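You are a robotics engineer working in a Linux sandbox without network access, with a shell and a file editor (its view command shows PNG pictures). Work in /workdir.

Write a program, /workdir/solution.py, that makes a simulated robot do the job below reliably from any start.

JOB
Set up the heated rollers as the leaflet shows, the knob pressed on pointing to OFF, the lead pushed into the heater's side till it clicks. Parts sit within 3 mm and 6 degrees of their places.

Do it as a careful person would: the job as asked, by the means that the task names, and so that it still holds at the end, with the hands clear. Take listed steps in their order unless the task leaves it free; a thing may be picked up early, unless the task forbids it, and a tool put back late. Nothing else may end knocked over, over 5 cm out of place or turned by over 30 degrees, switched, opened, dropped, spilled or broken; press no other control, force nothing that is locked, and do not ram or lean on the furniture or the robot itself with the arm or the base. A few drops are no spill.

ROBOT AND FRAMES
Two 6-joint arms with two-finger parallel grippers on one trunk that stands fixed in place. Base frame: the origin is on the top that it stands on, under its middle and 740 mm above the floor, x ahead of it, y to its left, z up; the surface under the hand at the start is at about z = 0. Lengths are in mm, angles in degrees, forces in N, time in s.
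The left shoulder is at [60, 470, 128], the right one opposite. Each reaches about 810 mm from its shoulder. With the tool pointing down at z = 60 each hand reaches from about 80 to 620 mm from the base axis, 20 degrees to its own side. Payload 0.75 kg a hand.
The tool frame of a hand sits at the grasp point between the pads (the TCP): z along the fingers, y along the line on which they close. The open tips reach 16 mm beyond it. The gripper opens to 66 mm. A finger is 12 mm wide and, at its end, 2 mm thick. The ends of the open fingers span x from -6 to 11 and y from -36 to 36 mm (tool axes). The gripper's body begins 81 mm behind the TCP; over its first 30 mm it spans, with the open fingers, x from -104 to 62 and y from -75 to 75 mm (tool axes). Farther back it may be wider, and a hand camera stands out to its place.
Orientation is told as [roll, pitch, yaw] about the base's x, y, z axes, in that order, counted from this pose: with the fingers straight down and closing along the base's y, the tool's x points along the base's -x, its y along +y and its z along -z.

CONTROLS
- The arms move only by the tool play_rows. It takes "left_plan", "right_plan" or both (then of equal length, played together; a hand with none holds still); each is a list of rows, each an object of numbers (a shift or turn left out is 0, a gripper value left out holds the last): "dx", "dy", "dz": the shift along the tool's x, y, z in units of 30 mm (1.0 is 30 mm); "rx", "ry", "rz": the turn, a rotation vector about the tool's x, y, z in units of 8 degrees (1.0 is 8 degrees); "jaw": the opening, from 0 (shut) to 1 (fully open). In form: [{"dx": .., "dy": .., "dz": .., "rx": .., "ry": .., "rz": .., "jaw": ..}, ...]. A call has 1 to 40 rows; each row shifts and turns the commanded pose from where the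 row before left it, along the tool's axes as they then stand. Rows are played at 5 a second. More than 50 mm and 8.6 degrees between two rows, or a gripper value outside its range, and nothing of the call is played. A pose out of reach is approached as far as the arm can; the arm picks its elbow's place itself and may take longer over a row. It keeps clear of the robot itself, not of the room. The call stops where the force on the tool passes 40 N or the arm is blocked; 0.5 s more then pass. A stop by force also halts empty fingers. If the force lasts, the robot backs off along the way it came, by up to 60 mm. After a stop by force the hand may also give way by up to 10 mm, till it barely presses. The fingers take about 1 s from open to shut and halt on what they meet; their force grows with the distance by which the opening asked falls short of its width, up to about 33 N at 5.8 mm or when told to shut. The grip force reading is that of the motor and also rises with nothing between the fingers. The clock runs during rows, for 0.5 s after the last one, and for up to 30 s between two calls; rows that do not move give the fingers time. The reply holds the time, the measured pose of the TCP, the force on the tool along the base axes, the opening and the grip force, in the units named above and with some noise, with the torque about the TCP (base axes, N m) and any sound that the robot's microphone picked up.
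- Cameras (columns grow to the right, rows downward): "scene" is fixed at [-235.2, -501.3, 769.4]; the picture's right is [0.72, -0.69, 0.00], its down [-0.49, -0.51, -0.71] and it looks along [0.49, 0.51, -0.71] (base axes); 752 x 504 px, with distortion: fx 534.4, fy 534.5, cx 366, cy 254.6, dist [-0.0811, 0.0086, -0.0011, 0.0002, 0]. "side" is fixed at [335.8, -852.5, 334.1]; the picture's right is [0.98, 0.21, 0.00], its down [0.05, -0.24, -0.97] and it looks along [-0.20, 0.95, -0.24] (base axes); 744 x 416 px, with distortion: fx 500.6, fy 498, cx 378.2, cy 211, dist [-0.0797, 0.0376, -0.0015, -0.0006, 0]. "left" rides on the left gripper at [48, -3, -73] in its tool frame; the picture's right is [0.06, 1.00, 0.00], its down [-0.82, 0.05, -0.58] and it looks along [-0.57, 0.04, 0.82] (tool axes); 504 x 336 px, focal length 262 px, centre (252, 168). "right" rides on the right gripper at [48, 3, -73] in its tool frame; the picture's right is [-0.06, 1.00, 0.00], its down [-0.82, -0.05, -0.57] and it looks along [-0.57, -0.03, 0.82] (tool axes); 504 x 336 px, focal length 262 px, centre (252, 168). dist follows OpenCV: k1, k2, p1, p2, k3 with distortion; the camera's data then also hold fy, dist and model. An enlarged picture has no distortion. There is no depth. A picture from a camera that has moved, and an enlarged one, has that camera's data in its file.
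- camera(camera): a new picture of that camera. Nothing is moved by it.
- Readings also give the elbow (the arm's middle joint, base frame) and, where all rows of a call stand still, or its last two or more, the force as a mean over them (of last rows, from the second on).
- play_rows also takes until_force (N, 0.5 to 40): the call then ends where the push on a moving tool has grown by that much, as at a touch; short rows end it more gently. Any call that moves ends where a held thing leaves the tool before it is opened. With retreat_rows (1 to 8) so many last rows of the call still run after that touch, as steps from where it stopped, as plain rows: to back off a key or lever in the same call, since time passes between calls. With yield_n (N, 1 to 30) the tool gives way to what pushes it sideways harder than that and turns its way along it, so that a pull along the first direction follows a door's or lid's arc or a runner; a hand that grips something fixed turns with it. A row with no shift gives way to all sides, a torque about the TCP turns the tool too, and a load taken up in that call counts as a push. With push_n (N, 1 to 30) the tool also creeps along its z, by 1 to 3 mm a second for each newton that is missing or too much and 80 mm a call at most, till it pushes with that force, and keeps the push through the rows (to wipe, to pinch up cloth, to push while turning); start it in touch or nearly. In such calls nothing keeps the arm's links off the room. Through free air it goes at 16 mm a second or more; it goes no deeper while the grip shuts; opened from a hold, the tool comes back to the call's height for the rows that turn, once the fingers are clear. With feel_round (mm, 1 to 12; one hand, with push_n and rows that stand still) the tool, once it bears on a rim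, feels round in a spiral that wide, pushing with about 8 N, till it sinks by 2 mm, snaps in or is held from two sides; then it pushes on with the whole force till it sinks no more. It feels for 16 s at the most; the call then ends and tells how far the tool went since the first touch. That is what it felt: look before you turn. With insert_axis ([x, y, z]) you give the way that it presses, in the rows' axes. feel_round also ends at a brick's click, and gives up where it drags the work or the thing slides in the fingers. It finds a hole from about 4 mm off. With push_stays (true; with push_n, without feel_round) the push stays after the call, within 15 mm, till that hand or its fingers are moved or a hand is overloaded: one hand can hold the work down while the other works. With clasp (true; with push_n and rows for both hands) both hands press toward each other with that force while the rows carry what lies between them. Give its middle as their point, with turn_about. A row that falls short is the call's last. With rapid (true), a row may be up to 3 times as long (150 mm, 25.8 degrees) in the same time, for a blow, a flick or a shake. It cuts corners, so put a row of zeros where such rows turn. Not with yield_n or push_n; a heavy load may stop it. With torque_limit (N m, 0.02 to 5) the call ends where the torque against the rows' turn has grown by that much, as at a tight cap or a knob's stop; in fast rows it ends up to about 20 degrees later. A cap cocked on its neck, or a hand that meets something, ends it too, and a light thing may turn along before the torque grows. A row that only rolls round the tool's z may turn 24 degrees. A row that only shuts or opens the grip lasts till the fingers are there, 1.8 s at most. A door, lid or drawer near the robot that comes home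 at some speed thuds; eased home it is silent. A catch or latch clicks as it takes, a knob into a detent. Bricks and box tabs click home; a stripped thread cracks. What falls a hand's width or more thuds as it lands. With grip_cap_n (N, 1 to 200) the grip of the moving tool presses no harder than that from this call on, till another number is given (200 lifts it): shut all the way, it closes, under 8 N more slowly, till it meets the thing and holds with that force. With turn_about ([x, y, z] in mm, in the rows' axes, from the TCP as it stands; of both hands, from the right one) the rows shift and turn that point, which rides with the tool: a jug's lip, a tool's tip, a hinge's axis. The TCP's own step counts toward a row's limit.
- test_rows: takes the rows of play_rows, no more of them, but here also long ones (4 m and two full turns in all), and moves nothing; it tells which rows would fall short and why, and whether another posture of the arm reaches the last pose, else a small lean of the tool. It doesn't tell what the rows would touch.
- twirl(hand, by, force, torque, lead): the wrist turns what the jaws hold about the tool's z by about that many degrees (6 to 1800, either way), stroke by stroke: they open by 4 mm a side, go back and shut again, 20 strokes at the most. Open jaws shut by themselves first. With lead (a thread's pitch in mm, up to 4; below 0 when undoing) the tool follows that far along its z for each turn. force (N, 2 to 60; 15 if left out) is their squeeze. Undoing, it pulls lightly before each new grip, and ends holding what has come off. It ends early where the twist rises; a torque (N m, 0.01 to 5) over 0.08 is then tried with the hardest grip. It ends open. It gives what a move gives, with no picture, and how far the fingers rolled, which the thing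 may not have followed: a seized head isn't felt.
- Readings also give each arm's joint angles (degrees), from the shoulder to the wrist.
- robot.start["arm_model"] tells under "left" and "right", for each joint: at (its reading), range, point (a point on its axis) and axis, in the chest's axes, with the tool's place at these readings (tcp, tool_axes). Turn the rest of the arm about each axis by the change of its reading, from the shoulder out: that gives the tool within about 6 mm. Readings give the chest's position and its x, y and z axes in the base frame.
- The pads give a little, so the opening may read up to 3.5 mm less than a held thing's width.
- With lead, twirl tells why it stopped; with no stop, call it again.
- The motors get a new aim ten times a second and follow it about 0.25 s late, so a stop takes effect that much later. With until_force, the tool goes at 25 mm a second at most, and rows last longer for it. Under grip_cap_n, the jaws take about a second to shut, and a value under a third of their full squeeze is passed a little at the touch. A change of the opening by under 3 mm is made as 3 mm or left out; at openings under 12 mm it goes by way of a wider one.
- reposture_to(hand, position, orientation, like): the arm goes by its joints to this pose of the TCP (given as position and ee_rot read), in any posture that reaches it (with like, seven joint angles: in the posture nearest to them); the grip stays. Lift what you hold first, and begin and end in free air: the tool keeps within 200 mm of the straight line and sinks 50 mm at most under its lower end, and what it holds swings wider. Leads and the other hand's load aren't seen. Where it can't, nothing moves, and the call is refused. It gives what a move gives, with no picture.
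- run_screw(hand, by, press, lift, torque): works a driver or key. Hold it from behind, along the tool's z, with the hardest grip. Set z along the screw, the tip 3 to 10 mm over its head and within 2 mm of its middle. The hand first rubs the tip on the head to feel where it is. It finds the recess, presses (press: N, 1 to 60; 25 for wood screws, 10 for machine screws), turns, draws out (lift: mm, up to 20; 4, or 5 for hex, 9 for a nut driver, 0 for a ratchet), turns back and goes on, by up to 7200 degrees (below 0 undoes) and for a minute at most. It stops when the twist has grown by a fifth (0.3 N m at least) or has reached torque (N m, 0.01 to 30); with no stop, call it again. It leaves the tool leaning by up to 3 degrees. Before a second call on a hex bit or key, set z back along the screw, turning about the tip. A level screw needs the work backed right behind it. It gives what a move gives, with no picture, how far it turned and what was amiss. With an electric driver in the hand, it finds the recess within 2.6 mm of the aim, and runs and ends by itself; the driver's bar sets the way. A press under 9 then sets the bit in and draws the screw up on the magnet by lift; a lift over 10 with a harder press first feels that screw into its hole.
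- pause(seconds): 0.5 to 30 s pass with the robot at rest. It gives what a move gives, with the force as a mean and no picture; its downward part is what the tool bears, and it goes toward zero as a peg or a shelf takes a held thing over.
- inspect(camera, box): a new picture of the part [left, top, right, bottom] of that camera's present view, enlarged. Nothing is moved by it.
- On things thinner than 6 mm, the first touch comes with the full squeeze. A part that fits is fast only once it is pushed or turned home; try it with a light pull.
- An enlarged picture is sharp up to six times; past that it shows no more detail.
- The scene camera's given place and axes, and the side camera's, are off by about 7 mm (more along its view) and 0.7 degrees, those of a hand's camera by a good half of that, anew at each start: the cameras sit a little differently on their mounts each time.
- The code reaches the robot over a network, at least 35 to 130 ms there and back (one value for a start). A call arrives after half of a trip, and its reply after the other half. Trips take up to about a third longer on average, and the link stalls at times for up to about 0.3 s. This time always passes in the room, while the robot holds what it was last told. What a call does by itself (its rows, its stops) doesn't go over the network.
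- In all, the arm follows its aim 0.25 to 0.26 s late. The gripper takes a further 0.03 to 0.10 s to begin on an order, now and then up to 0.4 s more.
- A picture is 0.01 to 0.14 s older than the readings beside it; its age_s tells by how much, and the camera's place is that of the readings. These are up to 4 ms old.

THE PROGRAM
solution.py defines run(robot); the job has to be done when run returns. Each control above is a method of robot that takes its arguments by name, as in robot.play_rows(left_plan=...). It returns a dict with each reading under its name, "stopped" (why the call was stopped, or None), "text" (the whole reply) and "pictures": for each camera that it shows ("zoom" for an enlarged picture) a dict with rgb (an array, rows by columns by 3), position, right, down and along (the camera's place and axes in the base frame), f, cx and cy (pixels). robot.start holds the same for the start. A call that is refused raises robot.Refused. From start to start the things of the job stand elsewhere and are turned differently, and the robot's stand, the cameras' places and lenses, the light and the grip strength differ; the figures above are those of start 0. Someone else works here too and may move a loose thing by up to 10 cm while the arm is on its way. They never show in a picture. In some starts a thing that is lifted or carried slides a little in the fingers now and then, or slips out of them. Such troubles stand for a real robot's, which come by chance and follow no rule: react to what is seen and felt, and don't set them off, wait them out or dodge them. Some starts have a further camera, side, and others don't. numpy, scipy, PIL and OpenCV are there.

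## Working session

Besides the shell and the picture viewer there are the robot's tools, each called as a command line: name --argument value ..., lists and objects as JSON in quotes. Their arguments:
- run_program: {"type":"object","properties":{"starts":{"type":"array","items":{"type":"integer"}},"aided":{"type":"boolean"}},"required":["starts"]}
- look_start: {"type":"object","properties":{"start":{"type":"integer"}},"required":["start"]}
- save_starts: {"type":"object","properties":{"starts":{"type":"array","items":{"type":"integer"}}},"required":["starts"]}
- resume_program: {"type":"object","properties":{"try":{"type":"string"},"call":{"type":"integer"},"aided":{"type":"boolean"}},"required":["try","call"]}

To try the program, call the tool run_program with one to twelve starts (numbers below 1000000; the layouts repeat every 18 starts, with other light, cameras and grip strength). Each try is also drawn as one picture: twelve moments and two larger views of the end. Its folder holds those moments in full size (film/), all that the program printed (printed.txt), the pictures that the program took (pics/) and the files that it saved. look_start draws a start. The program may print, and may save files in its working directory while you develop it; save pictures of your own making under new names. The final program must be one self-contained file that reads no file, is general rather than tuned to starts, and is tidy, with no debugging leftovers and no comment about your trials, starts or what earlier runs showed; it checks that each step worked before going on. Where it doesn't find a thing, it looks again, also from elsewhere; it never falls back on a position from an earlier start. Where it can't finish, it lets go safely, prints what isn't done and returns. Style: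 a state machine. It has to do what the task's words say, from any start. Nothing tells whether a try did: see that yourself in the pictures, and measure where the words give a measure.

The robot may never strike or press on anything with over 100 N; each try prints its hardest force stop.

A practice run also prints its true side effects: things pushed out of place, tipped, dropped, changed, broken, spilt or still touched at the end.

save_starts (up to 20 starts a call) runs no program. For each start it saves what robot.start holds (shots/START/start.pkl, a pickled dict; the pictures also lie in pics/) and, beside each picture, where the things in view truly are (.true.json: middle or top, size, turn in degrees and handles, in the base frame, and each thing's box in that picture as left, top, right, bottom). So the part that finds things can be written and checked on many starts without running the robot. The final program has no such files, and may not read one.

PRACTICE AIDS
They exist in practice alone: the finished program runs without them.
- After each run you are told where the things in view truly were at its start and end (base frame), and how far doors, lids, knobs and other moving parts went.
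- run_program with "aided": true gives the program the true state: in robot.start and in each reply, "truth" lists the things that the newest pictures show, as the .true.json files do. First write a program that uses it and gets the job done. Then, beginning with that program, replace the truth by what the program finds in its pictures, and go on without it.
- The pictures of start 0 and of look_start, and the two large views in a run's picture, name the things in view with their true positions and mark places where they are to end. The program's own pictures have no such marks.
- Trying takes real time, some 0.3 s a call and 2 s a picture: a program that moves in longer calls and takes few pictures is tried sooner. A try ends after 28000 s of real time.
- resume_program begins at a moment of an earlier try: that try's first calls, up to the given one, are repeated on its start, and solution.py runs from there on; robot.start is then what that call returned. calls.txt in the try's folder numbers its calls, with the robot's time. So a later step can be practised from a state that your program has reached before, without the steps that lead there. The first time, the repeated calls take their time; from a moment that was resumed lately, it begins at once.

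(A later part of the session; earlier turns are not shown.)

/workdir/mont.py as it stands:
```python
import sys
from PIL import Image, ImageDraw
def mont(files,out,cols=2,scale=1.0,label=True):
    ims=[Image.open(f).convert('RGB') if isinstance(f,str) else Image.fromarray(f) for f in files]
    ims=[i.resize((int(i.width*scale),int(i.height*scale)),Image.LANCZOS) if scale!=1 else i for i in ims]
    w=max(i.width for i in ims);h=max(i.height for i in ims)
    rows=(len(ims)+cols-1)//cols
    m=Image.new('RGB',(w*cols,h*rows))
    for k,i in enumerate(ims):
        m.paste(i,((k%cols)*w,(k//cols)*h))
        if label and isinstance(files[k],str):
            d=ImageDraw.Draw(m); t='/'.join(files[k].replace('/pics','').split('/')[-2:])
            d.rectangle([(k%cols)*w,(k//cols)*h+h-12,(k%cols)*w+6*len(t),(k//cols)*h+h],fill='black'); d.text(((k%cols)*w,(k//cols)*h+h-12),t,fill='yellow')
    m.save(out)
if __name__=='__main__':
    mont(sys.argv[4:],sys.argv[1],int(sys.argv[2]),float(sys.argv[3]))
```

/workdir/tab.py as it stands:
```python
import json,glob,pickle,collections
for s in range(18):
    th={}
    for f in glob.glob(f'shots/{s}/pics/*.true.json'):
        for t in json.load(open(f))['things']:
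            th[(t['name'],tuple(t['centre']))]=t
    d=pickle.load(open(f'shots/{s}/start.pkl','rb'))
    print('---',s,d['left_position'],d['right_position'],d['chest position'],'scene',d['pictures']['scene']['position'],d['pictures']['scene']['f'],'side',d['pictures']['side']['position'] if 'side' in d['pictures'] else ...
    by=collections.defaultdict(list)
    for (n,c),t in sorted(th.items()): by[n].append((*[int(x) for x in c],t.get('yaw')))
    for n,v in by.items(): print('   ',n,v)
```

View /workdir/v/m.png

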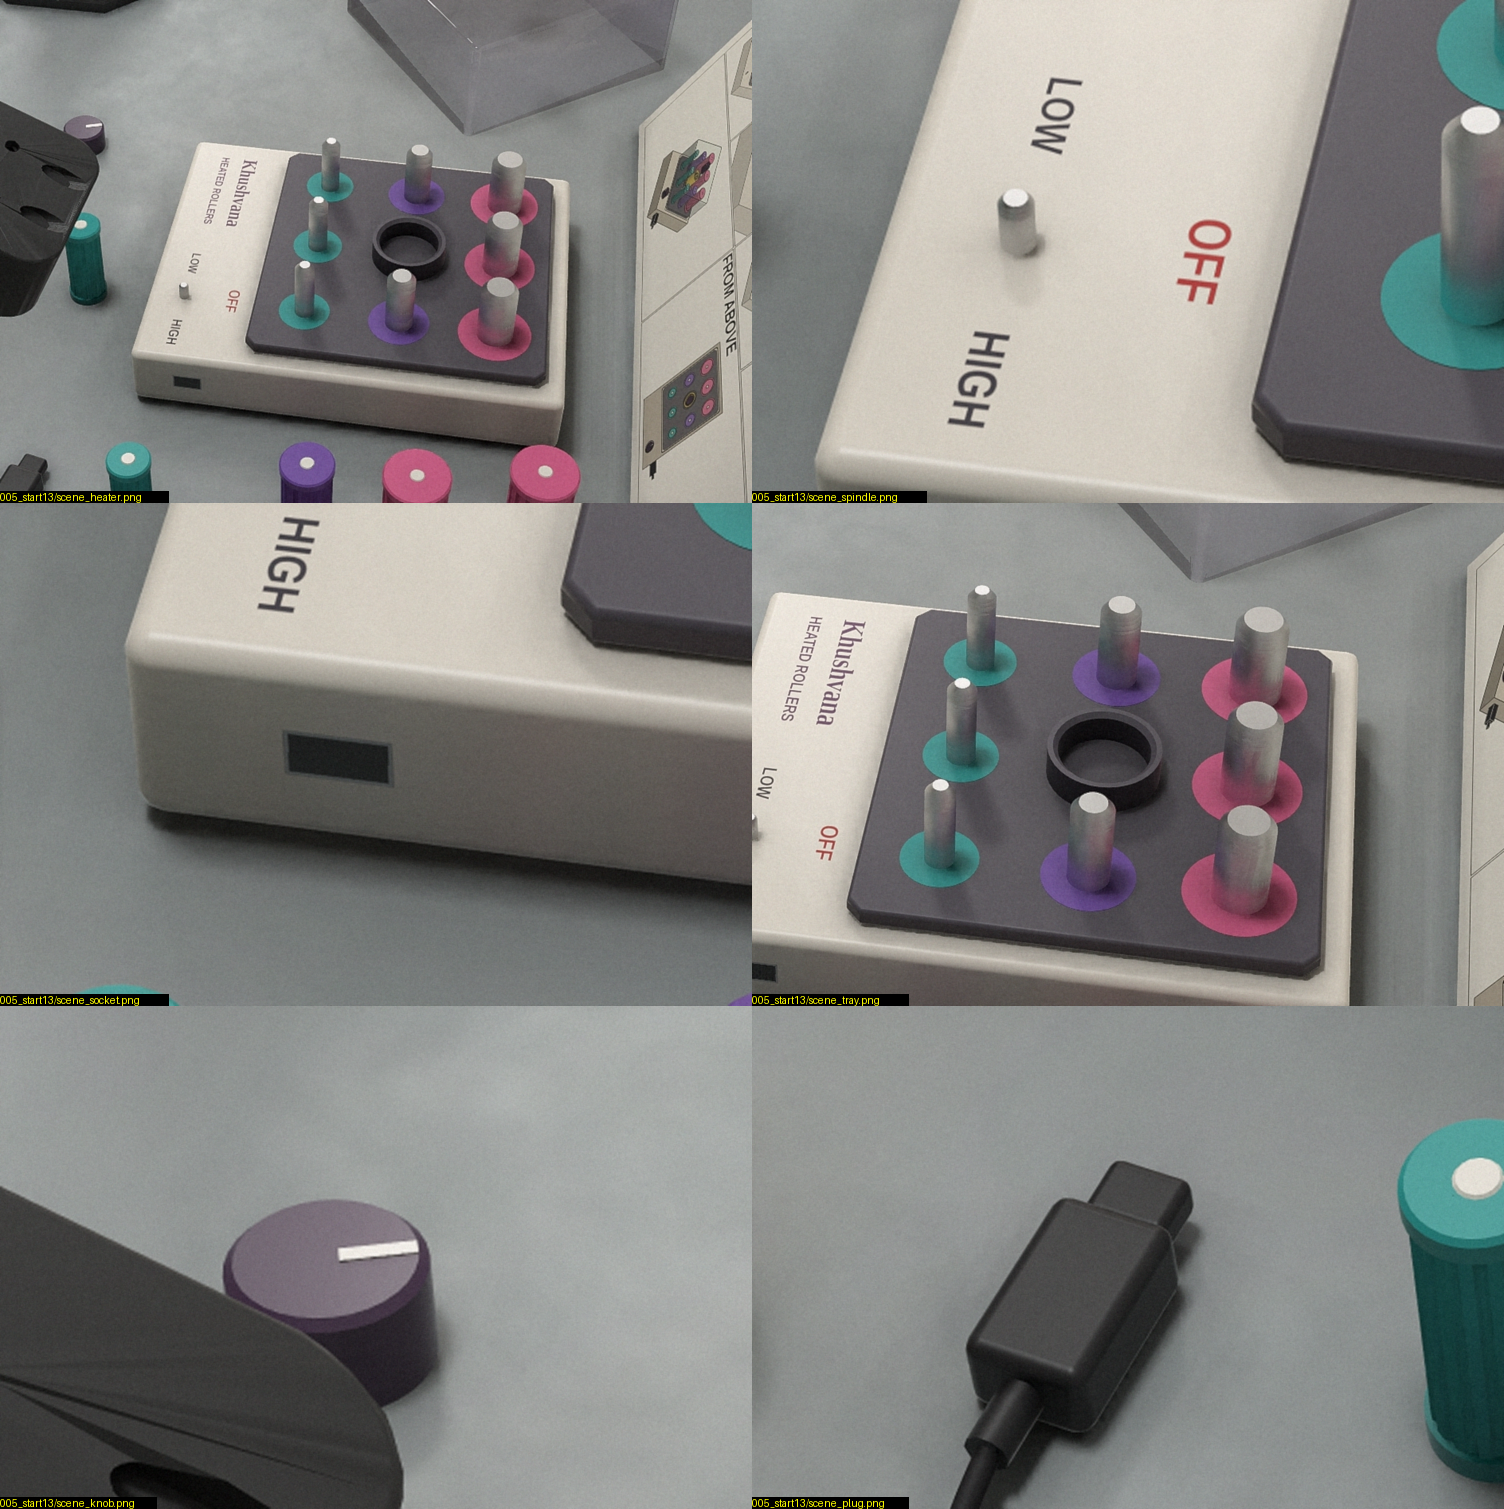

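View /workdir/v/m2.png

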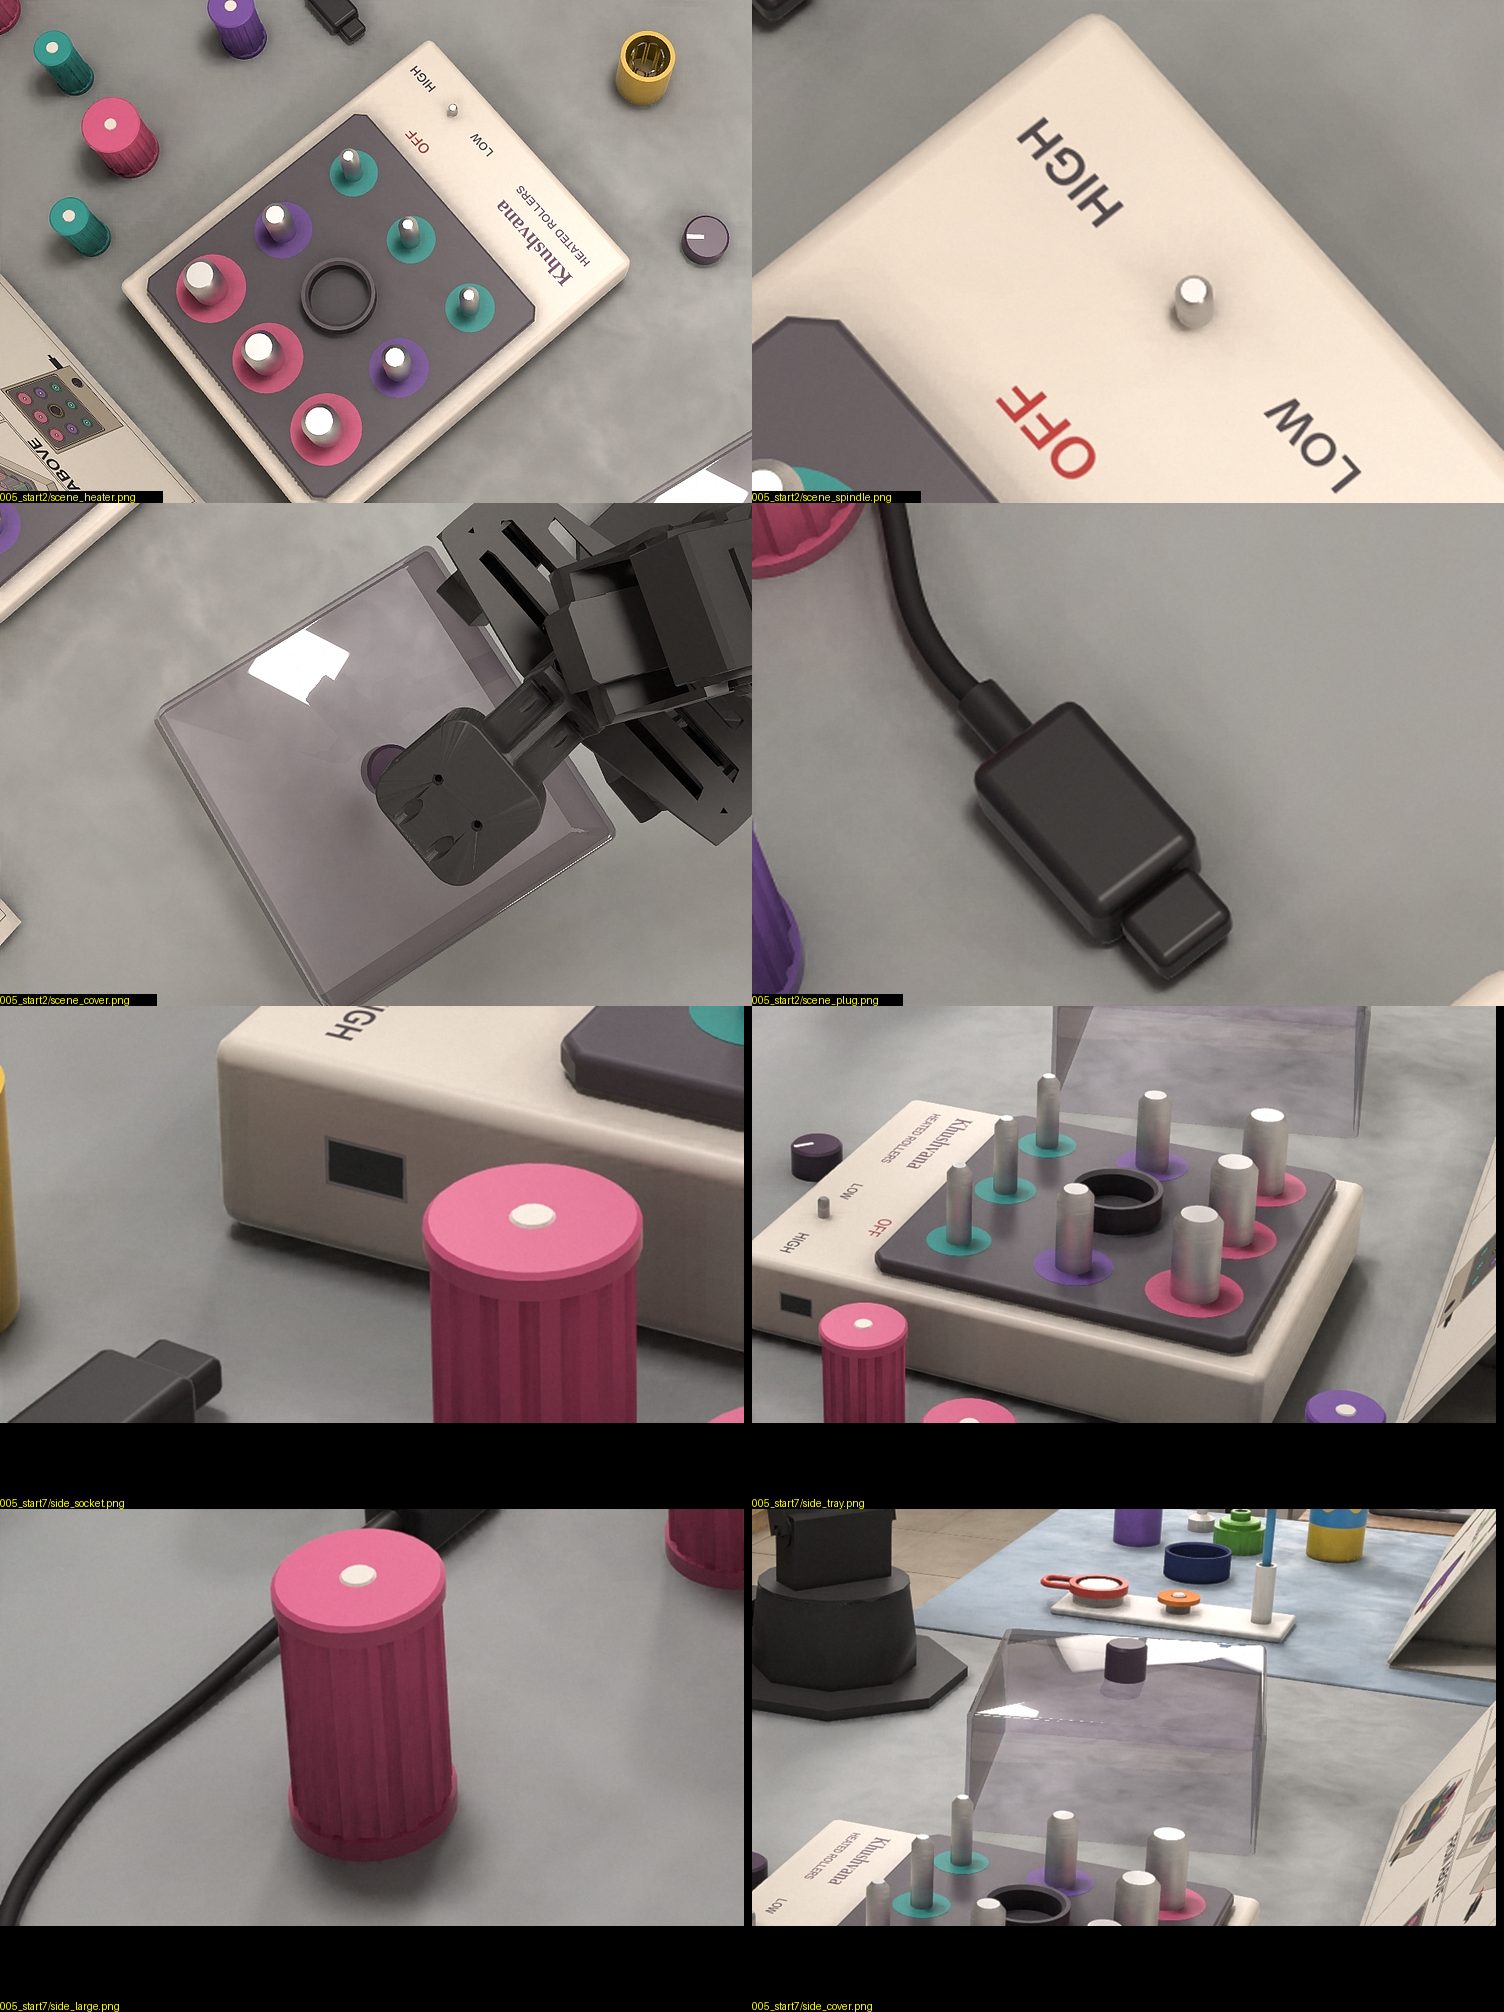

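```bash
cd /workdir
cat > geo0.py <<'E'
import pickle,numpy as np
from scipy.optimize import least_squares
from scipy.spatial.transform import Rotation as Rot
def load(s,k):
    t,o=pickle.load(open(f'runs/005_start{s}/z.pkl','rb')); return o[k]
V=[(load(13,('scene','heater')),(353,70),dict(tops=[(331,141),(318,200),(304,265),(420,149),(402,274),(509,159),(505,218),(499,286)],discs=[(330,186),(318,246),(304,311),(416,196),(399,322),(504,205),(500,269),(494,335)],sp=(183,284),dots=[((128,458),(246,-123)),((307,463),(343,-110)),((417,475),(403,-108)),((545,471),(472,-95)),((81,224),(171,55))])),
(load(2,('scene','heater')),(353,70),dict(tops=[(469,296),(408,224),(349,156),(394,357),(274,215),(319,421),(257,347),(199,275)],discs=[(470,308),(411,240),(353,172),(398,368),(283,230),(326,429),(268,357),(211,288)],sp=(453,107),dots=[((52,47),(420,-181)),((110,124),(423,-114)),((68,216),(479,-81)),((231,6),(313,-128))])),
(load(7,('side','tray')),(353,20),dict(tops=[(a-752,b-1006) for a,b in [(1048,1076),(1007,1118),(959,1164),(1155,1095),(1075,1189),(1267,1114),(1234,1162),(1198,1213)]],discs=[],sp=(823-752,1198-1006),dots=[((863-752,1323-1006),(323,-140)),((1345-752,1410-1006),(525,-118))]))]
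G=np.array([(-1,1),(-1,0),(-1,-1),(0,1),(0,-1),(1,1),(1,0),(1,-1)])
def pr(p,e,P):
    R=Rot.from_rotvec(e[3:]).as_matrix()@np.c_[p['right'],p['down'],p['along']]
    q=(np.atleast_2d(P)-p['position']-e[:3])@R
    return np.c_[p['cx']+p['f']*q[:,0]/q[:,2],p['cy']+p['f']*q[:,1]/q[:,2]]
def res(x):
    cx,cy,px,py,zt,zd,sx,sy,sz=x[:9]; r=[]
    for i,(p,H,o) in enumerate(V):
        e=x[9+6*i:15+6*i]; H=np.r_[H,0]
        xy=G*[px,py]+[cx,cy]
        r+= [(pr(p,e,H+np.c_[xy,[zt]*8])-o['tops']).ravel()]
        if o['discs']: r+= [(pr(p,e,H+np.c_[xy,[zd]*8])-o['discs']).ravel()]
        r+=[(pr(p,e,H+[sx,sy,sz])-o['sp']).ravel()]
        for uv,P in o['dots']: r+=[(pr(p,e,np.r_[P,62])-uv).ravel()]
        r+=[e[:3]/7,e[3:]/0.012]
    return np.concatenate(r)
s=least_squares(res,np.r_[28,0,56,56,92,46,-98,-55,48,np.zeros(18)])
np.set_printoptions(precision=3,suppress=True)
print(s.x[:9],np.std(s.fun)); print(s.x[9:].reshape(-1,6))
pickle.dump(s.x,open('v/geo0.pkl','wb'))
E
python3 geo0.py
```

```text
[  27.836   -0.193   58.043   58.057   92.253   51.41  -107.612  -50.09
   54.115] 0.6001662979499073
[[ 7.612 -3.489  3.464  0.005  0.004 -0.004]
 [-4.263 -5.094 -1.431 -0.005  0.004 -0.01 ]
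 [11.954 -6.338 -2.082  0.002  0.004  0.007]]
```

```bash
cd /workdir && cat > exp_base.py <<'E'
import pickle, time, numpy as np
from scipy.spatial.transform import Rotation as Rot
DOWN=np.diag([-1.,1,-1])
LOG=[]
def rot_of(e): return Rot.from_euler('xyz',e,degrees=True).as_matrix()@DOWN
def eul_of(R): return Rot.from_matrix(R@DOWN).as_euler('xyz',degrees=True)
def ori(yaw,tilt=0,roll=0): return Rot.from_euler('ZYX',[yaw,-tilt,roll],degrees=True).as_matrix()@DOWN
class Rb:
    def __init__(s,robot):
        s.r=robot; s.last=robot.start
        s.cmd={h:(np.array(robot.start[h+'_position']),rot_of(robot.start[h+'_ee_rot'])) for h in('left','right')}
        s.tag=''
    def call(s,n,**k):
        try: r=getattr(s.r,n)(**k)
        except s.r.Refused as e:
            LOG.append((s.tag,n,k,{'text':'REFUSED '+str(e)},dict(s.cmd))); return None
        if 'time' in r: s.last=r
        LOG.append((s.tag,n,k,r,dict(s.cmd))); return r
    def rows(s,h,way,step=30,turn=8):
        p,R=s.cmd[h]; out=[]
        for P,Q in way:
            P=np.array(P,float); Q=R if Q is None else Q
            w=Rot.from_matrix(R.T@Q).as_rotvec(degrees=True)
            n=int(max(1,np.ceil(np.linalg.norm(P-p)/step),np.ceil(np.linalg.norm(w)/turn)))
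            d=(P-p)/n
            for i in range(n):
                l=R.T@d/30; v=w/n/8
                out.append(dict(dx=l[0],dy=l[1],dz=l[2],rx=v[0],ry=v[1],rz=v[2]))
                R=R@Rot.from_rotvec(w/n,degrees=True).as_matrix()
            p=P
        s.cmd[h]=(p,R)
        return [{a:float(b) for a,b in o.items()} for o in out]
    def go(s,h,P,Q=None,step=30,hold=0,**k):
        return s.path(h,[(P,Q)],step,hold,**k)
    def path(s,h,way,step=30,hold=0,**k):
        rows=s.rows(h,way,step)+[dict(dx=0.)]*hold
        for i in range(0,len(rows),40): r=s.call('play_rows',**{h+'_plan':rows[i:i+40]},**k)
        return r
    def jaw(s,h,mm,**k): return s.call('play_rows',**{h+'_plan':[dict(jaw=mm/66)]},**k)
    def pos(s,h): return np.array(s.last[h+'_position'])
    def save(s): pickle.dump((s.r.start,LOG),open('log.pkl','wb'))
E
cat exp_base.py - > solution.py <<'E'
def run(robot):
    b=Rb(robot)
    T={t['name']:np.array(t['centre']) for t in robot.start['truth']}
    H=T['roller heater']*[1,1,0]
    h='right'; P=np.array([300,-200,160.])
    b.tag='repo'; b.call('reposture_to',hand=h,position=list(P),orientation=[0,0,0]); b.cmd[h]=(P,DOWN)
    b.tag='test'; b.call('test_rows',right_plan=[dict(dy=1)]); b.call('test_rows',right_plan=[dict(dy=20)])
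    b.tag='zero'
    for i in range(3): b.go(h,P)
    for ax in range(3):
        b.tag=f'step{ax}'
        for d in [1]*8+[-1]*16+[1]*8:
            P=P+np.eye(3)[ax]*d; b.go(h,P)
    rng=np.random.default_rng(0)
    for i in range(6):
        b.tag='away'; b.go(h,P+rng.normal(size=3)*20)
        b.tag='back'; b.go(h,P)
        b.tag='hold'; b.go(h,P,hold=4)
        b.tag='dither'; b.path(h,[(P+a*(-1)**k*np.array([1,-0.3,0.7]),None) for k,a in enumerate(np.linspace(8,0,14))])
    b.tag='pause'; b.call('pause',seconds=2)
    b.go('left',[250,330,250])
    for h,S in(('right',np.array([60,-470])),('left',np.array([60,470]))):
        for i in range(22):
            b.tag='cal'
            sg=np.sign(S[1])
            c=H+[rng.uniform(-30,60),sg*rng.uniform(0,60),50]
            az=np.degrees(np.arctan2(*(c[:2]-S)[::-1]))
            Q=ori(az+rng.uniform(-50,50) if i%2 else az,rng.uniform(0,10) if i%2 else rng.uniform(0,35))
            cam=c-Q@np.array([-0.25,0,0.97])*rng.uniform(190,280)
            P=cam-Q@[48,0,-73]; P[2]=max(P[2],135)
            b.go(h,P,Q,hold=2)
            b.call('camera',camera=h)
            if i<2: b.call('inspect',camera=h,box=[126,0,378,168])
        b.go(h,[250,sg*330,250],DOWN)
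    b.save()
E
```

```text
(no output)
```

run_program --starts '[4]' --aided true

```text
start 4: the program ran to its end; ended at 213 s after 222 calls; force stops 0; side effects: none; picture: runs/006_start4/film.png
truly, at the start (base frame, mm): large heated roller middle [231.0, -130.0, 31.0], turned 140.0 degrees; large heated roller middle [91.0, -118.0, 31.0], turned 122.0 degrees; large heated roller middle [290.0, -209.0, 31.0], turned 97.0 degrees; medium heated roller middle [52.0, -219.0, 31.0], turned 102.0 degrees; medium heated roller middle [15.0, -144.0, 31.0], turned 88.0 degrees; small heated roller middle [356.0, -125.0, 31.0], turned 49.0 degrees; small heated roller middle [404.0, -202.0, 31.0], turned -159.0 degrees; small heated roller middle [351.0, -196.0, 31.0], turned 124.0 degrees; pin cup middle [87.0, 22.0, 25.0], turned 7.0 degrees; clear cover middle [337.0, 393.0, 53.0], turned -20.0 degrees; heat knob middle [134.0, 231.0, 9.0], turned 84.0 degrees; lead connector middle [174.0, -184.0, 8.0], turned -7.0 degrees; roller heater middle [303.0, 20.0, 46.0], turned -90.0 degrees; roller leaflet middle [583.0, 21.0, 133.0], turned -90.0 degrees; heater lead middle [308.0, -370.0, 3.0]; wide-tooth comb middle [284.0, -442.0, 19.0], turned -90.0 degrees
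truly, at the end (base frame, mm): large heated roller middle [231.0, -130.0, 31.0], turned 140.0 degrees; large heated roller middle [91.0, -118.0, 31.0], turned 122.0 degrees; large heated roller middle [290.0, -209.0, 31.0], turned 97.0 degrees; medium heated roller middle [52.0, -219.0, 31.0], turned 102.0 degrees; medium heated roller middle [15.0, -144.0, 31.0], turned 88.0 degrees; small heated roller middle [356.0, -125.0, 31.0], turned 49.0 degrees; small heated roller middle [404.0, -202.0, 31.0], turned -159.0 degrees; small heated roller middle [351.0, -196.0, 31.0], turned 124.0 degrees; pin cup middle [87.0, 22.0, 25.0], turned 7.0 degrees; clear cover middle [337.0, 393.0, 53.0], turned -20.0 degrees; heat knob middle [134.0, 231.0, 9.0], turned 84.0 degrees; lead connector middle [174.0, -184.0, 8.0], turned -7.0 degrees; heater lead middle [308.0, -370.0, 3.0]; wide-tooth comb middle [284.0, -442.0, 19.0], turned -90.0 degrees; wooden rest middle [283.0, -465.0, 8.0], turned -90.0 degrees; dripper nozzle middle [228.0, -502.0, 22.0], turned 90.0 degrees
```

```bash
ls /workdir/runs
```

```text
002_start7
003_start7
004_start0
004_start13
004_start15
004_start2
005_start13
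005_start2
005_start7
006_start4
```

```bash
cd /workdir && cat > an1.py <<'E'
import pickle,numpy as np,sys
from exp_base import *
np.set_printoptions(precision=1,suppress=True,linewidth=200)
st,L=pickle.load(open('runs/006_start4/log.pkl','rb'))
import collections
S=collections.defaultdict(list)
for tag,n,k,r,cmd in L:
    if tag=='cal': break
    if n=='test_rows' or 'time' not in r: print(r['text']); continue
    e=np.array(r['right_position'])-cmd['right'][0]
    if tag.startswith('step'): S[tag].append(np.r_[cmd['right'][0][int(tag[-1])],r['right_position'],r['right_wrist_force']]); continue
    print(tag,r['time'],e,r['right_ee_rot'],r['right_wrist_force'])
for t,v in S.items():
    v=np.array(v); v[:,1:4]-=[300,-200,160]; v[:,0]-=v[-1,0]
    print(t); print(v[1::2].T)
E
python3 an1.py; ls runs/006_start4/pics | grep png | tr '\n' ' '
```

```text
repo 1.4 [ -12.2  -32.8 -127.1] [-1.2, 1.1, 0.1] [4.7, 4.9, 0.7]
every row is in reach
right hand would fall short: row 1 (row 1: the arm would meet the other arm; short by 380.0 mm and 0.0 degrees; no clear posture reaches the last pose from here)
zero 2.3 [-1.   0.2 -9. ] [-1.2, 1.0, 0.1] [3.9, 5.8, 0.8]
zero 3.0 [-1.   0.2 -9. ] [-1.2, 1.0, 0.1] [3.9, 5.0, 1.0]
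zero 3.8 [-0.9  0.  -8.9] [-1.2, 1.0, 0.1] [4.8, 4.9, 0.7]
away 77.7 [ -2.9  -0.5 -11.6] [-1.1, 1.2, 0.0] [-0.1, 0.3, -3.5]
back 78.4 [ 0.1 -1.9 -4.4] [-0.6, 0.7, -0.1] [1.8, 1.5, 1.3]
hold 80.0 [-0.1 -1.8 -4.8] [-0.6, 0.7, 0.0] [1.6, 1.6, 1.7]
dither 83.3 [-1.1 -1.1 -5.6] [-0.6, 0.7, 0.1] [0.3, -1.1, 0.7]
away 84.1 [ 0.2  1.5 -9.1] [-0.8, 0.9, 0.0] [3.3, 4.3, -0.8]
back 84.8 [-1.2 -3.8 -4.6] [-0.6, 0.7, 0.0] [-2.6, -2.7, 0.1]
hold 86.4 [-1.  -3.5 -4.6] [-0.6, 0.7, 0.0] [-2.1, -4.6, 0.2]
dither 89.7 [-1.4 -1.  -4.9] [-0.5, 0.6, 0.1] [-2.5, -2.2, -0.6]
away 90.7 [-4.5 -3.8 -6.4] [-0.8, 0.9, 0.0] [-3.5, -3.8, 0.3]
back 91.7 [ 2.4  0.4 -9.1] [-0.7, 0.8, 0.0] [4.3, 4.8, -0.1]
hold 93.2 [ 1.7 -0.1 -9.4] [-0.8, 0.9, 0.0] [4.9, 5.6, -0.8]
dither 96.6 [-0.1 -1.1 -9.2] [-1.1, 1.1, 0.0] [4.3, 3.7, -0.1]
away 97.3 [ 1.4  0.4 -7.3] [-1.0, 1.0, 0.0] [3.2, 3.7, 1.5]
back 98.1 [-3.  -1.3 -4.5] [-0.5, 0.6, 0.0] [-3.4, -3.9, -1.7]
hold 99.6 [-2.4 -0.8 -4.9] [-0.5, 0.6, 0.1] [-3.8, -4.0, -2.2]
dither 103.0 [-0.7 -1.5 -4.8] [-0.6, 0.7, 0.1] [-0.1, -0.4, 1.8]
away 104.0 [ 1.2 -0.8 -9.2] [-1.1, 0.9, 0.0] [3.7, 5.1, 0.2]
back 105.0 [-3.5 -2.1 -6.1] [-0.4, 0.5, 0.0] [-4.0, -4.3, -1.1]
hold 106.5 [-2.8 -1.2 -6. ] [-0.4, 0.5, 0.0] [-4.2, -4.2, -2.9]
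dither 109.9 [-1.6 -1.4 -6.1] [-0.6, 0.7, 0.1] [-2.2, -0.8, -1.6]
away 110.6 [ 0.2 -0.  -7.9] [-1.0, 1.1, 0.0] [3.9, 4.7, 0.5]
back 111.4 [-3.2 -1.8 -6.1] [-0.4, 0.5, 0.1] [-3.5, -3.5, -3.0]
hold 113.0 [-2.8 -1.5 -5.9] [-0.4, 0.5, 0.1] [-3.7, -2.8, -1.8]
dither 116.3 [-1.1 -1.2 -4.7] [-0.5, 0.7, 0.1] [0.5, 1.5, 0.9]
pause 118.9 [-1.2 -1.3 -4.9] [-0.6, 0.7, 0.1] [-0.5, 0.2, 1.1]
pause 121.0 [-1.1 -1.3 -4.9] [-0.6, 0.7, 0.1] [-0.3, -1.1, 1.0]
step0
[[ 2.   4.   6.   8.   6.   4.   2.   0.  -2.  -4.  -6.  -8.  -6.  -4.  -2.   0. ]
 [-0.2  0.8  3.3  5.9  6.   5.7  3.2  1.   0.2 -3.3 -4.9 -7.  -7.4 -7.3 -4.8 -2.8]
 [-0.7 -1.4 -1.6 -1.8 -1.7 -1.5 -0.8 -1.4 -0.9 -1.5 -1.  -1.3 -1.1 -1.  -1.3 -0.9]
 [-9.  -9.  -7.3 -5.7 -5.5 -5.5 -6.7 -8.5 -8.6 -9.1 -9.6 -9.7 -9.6 -9.4 -7.4 -5.6]
 [ 0.7  0.6 -2.2 -3.8 -1.   2.   2.8  5.1  4.3  3.8  4.8  4.5  1.2 -0.1 -2.1 -4.2]
 [ 0.7  0.  -2.3 -4.6 -1.5  2.1  2.1  4.7  4.8  5.3  4.8  5.6  1.1 -0.4 -2.1 -4.4]
 [-0.4 -0.8 -2.9 -1.  -1.2 -0.1  0.5  0.5  1.   0.9  0.8  0.6 -2.4 -1.6 -1.5 -2.3]]
step1
[[ 2.   4.   6.   8.   6.   4.   2.   0.  -2.  -4.  -6.  -8.  -6.  -4.  -2.   0. ]
 [-2.6 -1.7 -0.9 -1.3 -1.2 -0.4 -1.  -0.8 -0.4 -0.6 -1.1 -1.5 -1.5 -1.4 -1.6 -1.6]
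 [-0.6  0.1  2.5  5.   5.   4.1  2.4  0.6 -0.8 -3.3 -5.5 -7.6 -7.7 -7.6 -5.3 -3.5]
 [-6.  -6.  -5.8 -5.4 -5.  -5.3 -6.7 -8.1 -8.4 -8.9 -9.1 -9.  -8.9 -8.7 -7.2 -5.9]
 [-3.9 -3.4 -3.4 -3.8 -0.9  0.7  3.2  3.7  4.5  4.1  3.5  5.6  1.5  0.3 -2.5 -3.6]
 [-4.3 -4.1 -4.5 -5.  -1.8  2.4  3.3  4.1  5.3  5.5  5.9  4.7  2.2 -1.4 -2.2 -3. ]
 [-2.6 -1.9 -2.  -1.3 -0.2  0.1  0.9  1.   0.   1.   0.8  1.7 -1.2 -1.7 -2.1 -1.7]]
step2
[[ 2.   4.   6.   8.   6.   4.   2.   0.  -2.  -4.  -6.  -8.  -6.  -4.  -2.   0. ]
 [-0.9 -1.  -1.6 -1.8 -1.7 -1.3 -0.6 -0.2 -0.2 -0.2 -0.4 -0.3 -0.4 -1.2 -1.6 -1.5]
 [-2.8 -2.6 -2.6 -3.  -2.8 -2.3 -1.6 -0.9 -0.9 -0.9 -1.2 -0.8 -0.9 -1.9 -2.5 -2.1]
 [-4.3 -2.2 -1.2 -0.3 -0.1  0.  -0.3 -1.8 -3.3 -5.5 -6.7 -9.3 -9.6 -9.7 -8.6 -8. ]
 [-2.8 -2.7 -3.  -1.4 -0.8 -0.3  0.7  0.7  0.4  0.7  0.2  0.4 -0.2 -2.3 -2.  -2.2]
 [-3.9 -3.6 -2.3 -1.9 -1.4 -0.4  0.8 -0.5  0.4  0.   0.   0.   0.1 -1.4 -3.2 -2.5]
 [-2.3 -1.7 -2.  -2.3 -0.2  0.5  1.5  2.6  2.8  2.7  2.7  2.6  0.5 -1.4 -2.1 -2.8]]
000_left.png 000_right.png 000_scene.png 000_side.png 152_right.png 153_zoom.png 155_right.png 156_zoom.png 158_right.png 160_right.png 163_right.png 165_right.png 167_right.png 169_right.png 172_right.png 174_right.png 176_right.png 178_right.png 181_right.png 183_right.png 185_right.png 187_right.png 190_right.png 192_right.png 194_right.png 196_right.png 198_right.png 201_right.png 204_left.png 205_zoom.png 207_left.png 208_zoom.png 210_left.png 213_left.png 215_left.png 217_left.png 219_left.png 221_left.png 224_left.png 226_left.png 228_left.png 230_left.png 232_left.png 235_left.png 237_left.png 239_left.png 241_left.png 243_left.png 245_left.png 247_left.png 250_left.png 252_left.png 
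```

```bash
cd /workdir && cd runs/006_start4/pics && python3 ../../../mont.py ../../../v/m.png 3 1 152_right.png 153_zoom.png 155_right.png 160_right.png 204_left.png 205_zoom.png 207_left.png 213_left.png 217_left.png; cat 153_zoom.json; cd /workdir; cat > kin.py <<'E'
import numpy as np
from scipy.spatial.transform import Rotation as Rot
J=[0,1,3,4,5,6]
def rv(v):
    return Rot.from_rotvec(v).as_matrix()
class Kin:
    def __init__(s,st,h):
        m=st['arm_model'][h]
        s.at=np.radians(np.array(m['at'])[J]); c=np.array([0,0,128.])
        s.pt=np.array(m['point'])[J]+c; s.ax=np.array(m['axis'])[J]; s.ax/=np.linalg.norm(s.ax,axis=1)[:,None]
        s.tcp=np.array(m['tcp'])+c; s.R=Rot.from_matrix(np.array(m['tool_axes']).T).as_matrix()
    def chain(s,q):
        R=np.eye(3);t=np.zeros(3);P=[];A=[]
        for i in range(6):
            P.append(R@s.pt[i]+t);A.append(R@s.ax[i])
            Ri=rv(s.ax[i]*(q[i]-s.at[i])); t=t+R@(s.pt[i]-Ri@s.pt[i]); R=R@Ri
        return R@s.tcp+t,R@s.R,np.array(P),np.array(A)
    def fk(s,q): return s.chain(q)[:2]
    def ik(s,p,R,q):
        q=q.copy()
        for i in range(30):
            t,Q,P,A=s.chain(q); Jm=np.r_[np.cross(A,t-P).T,A.T*200]
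            e=np.r_[p-t,Rot.from_matrix(R@Q.T).as_rotvec()*200]
            q+=np.linalg.solve(Jm.T@Jm+np.eye(6),Jm.T@e)
            if np.abs(e).max()<1e-3: break
        return q,np.abs(e).max()
E
cat > an2.py <<'E'
import pickle,numpy as np,sys
from exp_base import *
from kin import *
np.set_printoptions(precision=2,suppress=True,linewidth=200)
st,L=pickle.load(open('runs/006_start4/log.pkl','rb'))
K={h:Kin(st,h) for h in('left','right')}
for h in K:
    t,Q,P,A=K[h].chain(np.radians([0,0,90,0,0,0])); print(t,Q.ravel()); print(np.c_[P,A])
i=0;prev=None
for tag,n,k,r,cmd in L:
    if 'time' not in r or n!='play_rows': continue
    h='left' if 'left_plan' in k else 'right'
    q=np.radians(np.array(r[h+'_joint angles'])[J])
    qm,_=K[h].ik(np.array(r[h+'_position']),rot_of(r[h+'_ee_rot']),q)
    qc,e=K[h].ik(*cmd[h],q)
    i+=1
    if (tag=='step0' and i%2) or (tag=='cal' and h=='right'):
        print(tag,np.degrees(q),np.degrees(qc-qm),np.sign(qm-prev).astype(int),K[h].fk(q)[0]-r[h+'_position'],'%.1f'%e,r['stopped'])
    prev=qm
print({l for t,n,k,r,c in L for l in r['text'].split('\n') if not l.startswith(('left_','right_','time','chest','left joints','right joints'))})
E
python3 an2.py
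```

```text
{"position": [273.5, -51.0, 237.4], "right": [-0.8565, 0.5162, 0.0015], "down": [0.4224, 0.6991, 0.5768], "along": [0.2967, 0.4947, -0.8168], "f": 523.4, "cx": 252.0, "cy": 336.0, "age_s": 0.046}[619.23 470.   428.15] [ 0.  0.  1. -0.  1. -0. -1. -0.  0.]
[[ 60.   470.    80.     0.     0.    -1.  ]
 [ 60.   470.   128.     0.     1.     0.  ]
 [119.54 469.98 428.03   0.     1.     0.  ]
 [319.49 470.   428.06  -1.     0.     0.  ]
 [419.5  469.98 428.02   0.     1.     0.  ]
 [524.21 469.94 428.07  -1.     0.     0.  ]]
[ 619.23 -470.06  428.14] [ 0.  0.  1.  0.  1. -0. -1.  0.  0.]
[[  60.   -470.     80.      0.      0.      1.  ]
 [  60.   -470.    128.     -0.      1.      0.  ]
 [ 119.54 -469.98  428.03   -0.      1.     -0.  ]
 [ 319.51 -469.98  428.06    1.      0.      0.  ]
 [ 419.51 -470.02  428.02   -0.      1.      0.  ]
 [ 524.22 -470.01  428.09    1.     -0.      0.  ]]
step0 [ 48.3   3.  101.2   0.1  77.3  48.1] [-0.18 -0.98 -0.56 -0.01  0.05 -0.07] [-1 -1  1 -1 -1 -1] [0.02 0.28 0.26] 0.0 None
step0 [ 48.1   3.  101.2   0.1  77.3  47.9] [-0.22 -0.76 -0.83 -0.01  0.1  -0.11] [-1  1  1 -1 -1 -1] [-0.04  0.14  0.26] 0.0 None
step0 [ 47.8   3.  100.9   0.1  77.3  47.6] [-0.12 -0.49 -0.83 -0.06  0.19 -0.1 ] [-1 -1 -1 -1 -1 -1] [-0.18  0.13  0.06] 0.0 None
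step0 [ 47.4   3.  100.6   0.1  77.3  47.3] [-0.03 -0.28 -0.77 -0.04  0.2  -0.02] [-1 -1 -1 -1 -1 -1] [ 0.05 -0.33 -0.03] 0.0 None
step0 [ 47.4   3.  100.6   0.1  77.3  47.3] [ 0.2  -0.54 -0.4  -0.04  0.1   0.21] [0 0 0 0 0 0] [-0.05 -0.43 -0.23] 0.0 None
step0 [ 47.5   3.  100.6   0.1  77.3  47.5] [ 0.38 -0.78 -0.11 -0.04  0.04  0.29] [ 1 -1  1  1 -1  1] [-0.21 -0.2  -0.23] 0.0 None
step0 [ 47.9   3.  100.8   0.1  77.3  47.8] [ 0.22 -1.   -0.07  0.02  0.01  0.22] [ 1 -1  1 -1  1  1] [-0.23  0.11 -0.04] 0.0 None
step0 [ 48.1   3.  101.2   0.1  77.3  48. ] [ 0.31 -1.2  -0.18 -0.08 -0.03  0.33] [ 1 -1  1  1 -1  1] [-0.24  0.14 -0.24] 0.0 None
step0 [ 48.2   2.9 101.2   0.1  77.3  48.2] [ 0.4  -1.42  0.06 -0.08 -0.06  0.43] [ 1 -1  1  1 -1  1] [0.06 0.03 0.49] 0.0 None
step0 [ 48.6   2.6 101.8   0.1  77.2  48.5] [ 0.26 -1.32 -0.17 -0.03 -0.14  0.28] [ 1 -1  1 -1 -1  1] [-0.06  0.32 -0.13] 0.0 None
step0 [ 48.8   2.4 102.1   0.1  77.1  48.7] [ 0.3  -1.41 -0.16 -0.11  0.02  0.33] [ 1 -1  1  1 -1  1] [-0.17 -0.24  0.12] 0.0 None
step0 [ 49.    2.1 102.4   0.1  77.   49. ] [ 0.32 -1.36 -0.25 -0.11  0.06  0.26] [ 1 -1  1  1 -1  1] [ 0.19 -0.03  0.58] 0.0 None
step0 [ 49.1   2.1 102.4   0.1  77.   49.1] [-0.03 -1.06 -0.6  -0.04  0.17 -0.11] [-1 -1 -1 -1  1  1] [0.12 0.17 0.48] 0.0 None
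step0 [ 49.1   2.1 102.4   0.1  77.   49. ] [-0.27 -0.83 -0.83 -0.04  0.18 -0.26] [ 1  1 -1  1  1  1] [0.02 0.08 0.28] 0.0 None
step0 [ 48.8   2.1 102.1   0.1  77.   48.6] [-0.16 -0.53 -0.81 -0.07  0.21 -0.04] [-1 -1 -1 -1  1 -1] [-0.12  0.23 -0.22] 0.0 None
step0 [ 48.5   2.1 101.7   0.1  77.1  48.3] [-0.21 -0.32 -0.71 -0.05  0.18 -0.09] [-1  1 -1 -1  1 -1] [ 0.31 -0.24 -0.01] 0.0 None
cal [62.6 34.2 51.6  0.  94.1  0.2] [ 0.02 -0.45 -0.63  0.    0.19 -0.36] [ 1  1 -1  1 -1 -1] [ 0.49 -0.35  0.23] 0.0 None
cal [ 57.6  29.1  48.4   0.6 101.2 -12.7] [ 0.06 -1.81 -0.81  0.25  0.18  0.11] [-1 -1 -1  1  1 -1] [-0.14  0.21 -0.13] 0.0 None
cal [56.1  6.7 91.9  0.2 60.8 -0.5] [ 0.01 -1.72  0.01 -0.15 -0.35  0.43] [-1 -1  1 -1 -1  1] [-0.08 -0.26 -0.73] 0.0 None
cal [ 61.1  32.1  52.6   2.1  91.5 -23.7] [ 0.1  -0.04 -1.37 -0.03  0.46  0.13] [ 1  1 -1  1  1 -1] [-0.07  0.05 -0.41] 0.0 None
cal [ 59.6  -3.7 114.3   0.   38.7   0. ] [ 0.04 -1.5   0.1  -0.08 -0.5   0.14] [-1 -1  1 -1 -1  1] [-0.45  0.13 -0.57] 0.0 None
cal [60.  33.9 48.   0.8 95.7 -9.8] [ 0.13 -0.14 -1.32 -0.15  0.65 -0.17] [ 1  1 -1  1  1 -1] [0.02 0.13 0.06] 0.0 None
cal [58.4 18.8 83.2  0.3 58.3 -0.4] [ 0.02 -1.9  -0.03 -0.29 -0.19  0.27] [-1 -1  1 -1 -1  1] [-0.25  0.05  0.27] 0.0 None
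cal [59.4 26.3 66.6 -4.1 80.4 28.8] [ 0.09 -0.33 -0.73 -0.08  0.12  0.13] [ 1  1 -1 -1  1  1] [ 0.03 -0.   -0.32] 0.0 None
cal [63.2 13.5 78.  -0.2 74.8  0.1] [-0.01 -1.81  0.01  0.23 -0.16 -0.14] [ 1 -1  1  1 -1 -1] [-0.2   0.05 -0.22] 0.0 None
cal [64.6 37.9 45.7 -0.3 95.4  9.7] [-0.08 -0.2  -1.09 -0.05  0.4  -0.1 ] [ 1  1 -1 -1  1  1] [ 0.59 -0.2   0.42] 0.0 None
cal [60.9 12.4 91.5 -0.3 54.8  0.1] [-0.3  -1.86  0.    0.35 -0.26 -0.18] [-1 -1  1 -1 -1 -1] [ 0.35 -0.42 -0.15] 0.0 None
cal [ 62.   36.7  34.4  -4.4 105.4  41.9] [-0.   -0.32 -0.85 -0.09  0.17  0.6 ] [ 1  1 -1 -1  1  1] [ 0.49 -0.44 -0.16] 0.0 None
cal [59.9  7.5 92.  -0.2 65.   0.1] [-0.21 -1.44 -0.2   0.23 -0.26 -0.13] [-1 -1  1  1 -1 -1] [ 0.23 -0.06 -0.35] 0.0 None
cal [ 54.2  25.2  56.3   3.5  96.5 -48.4] [-0.2  -0.57 -0.33 -0.08 -0.1   0.04] [-1  1 -1  1  1 -1] [ 0.16 -0.46  0.23] 0.0 None
cal [ 60.3   2.9 102.7   0.4  48.9  -0.5] [ 0.32 -1.56 -0.06 -0.42 -0.38  0.53] [ 1 -1  1 -1 -1  1] [ 0.31 -0.03  0.25] 0.0 None
cal [ 56.4  36.8  36.7   1.1 106.8 -44.8] [-0.18 -1.08  0.55 -0.26 -0.5   0.  ] [-1  1 -1  1  1 -1] [ 0.02 -0.36  0.38] 0.0 None
cal [ 55.7  35.6  38.9   0.2 106.9  -0.4] [-0.16 -2.04 -0.25 -0.2   0.27  0.34] [-1 -1  1 -1  1  1] [0.08 0.09 0.49] 0.0 None
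cal [61.1 23.  60.6 -5.9 91.3 40.4] [ 0.15 -1.93 -0.01 -0.53 -0.28  0.23] [ 1 -1  1 -1 -1  1] [-0.01 -0.14  0.29] 0.0 None
cal [58.1 24.2 58.   0.1 90.7 -0.1] [ 0.02 -0.39 -0.66 -0.11  0.12  0.11] [-1  1 -1  1 -1 -1] [-0.12 -0.15 -0.11] 0.0 None
cal [ 57.8  38.1  31.4   0.5 107.2  -4.2] [-0.15 -0.96  0.24 -0.12 -0.42 -0.08] [-1  1 -1  1  1 -1] [-0.26  0.27  0.24] 0.0 None
cal [63.8  7.7 99.2  0.3 53.9 -0.6] [ 0.28 -1.5  -0.24 -0.32 -0.47  0.64] [ 1 -1  1 -1 -1  1] [ 0.25 -0.08 -0.33] 0.0 None
cal [ 58.1  40.3  27.5   2.5 108.9 -27.5] [-0.41 -0.63 -0.25  0.05 -0.26 -0.07] [-1  1 -1  1  1 -1] [ 0.31 -0.14 -0.27] 0.0 None
cal [ 36.4 -22.5 109.    0.   94.4  35.8] [-0.08 -0.56 -0.15  0.05 -0.07  0.53] [-1 -1  1 -1 -1  1] [ 0.15 -0.08 -0.31] 0.0 None
{'taken', 'right hand would fall short: row 1 (row 1: the arm would meet the other arm; short by 380.0 mm and 0.0 degrees; no clear posture reaches the last pose from here)', 'every row is in reach', '2.00 times; it has an f, cx and cy of its own'}
```

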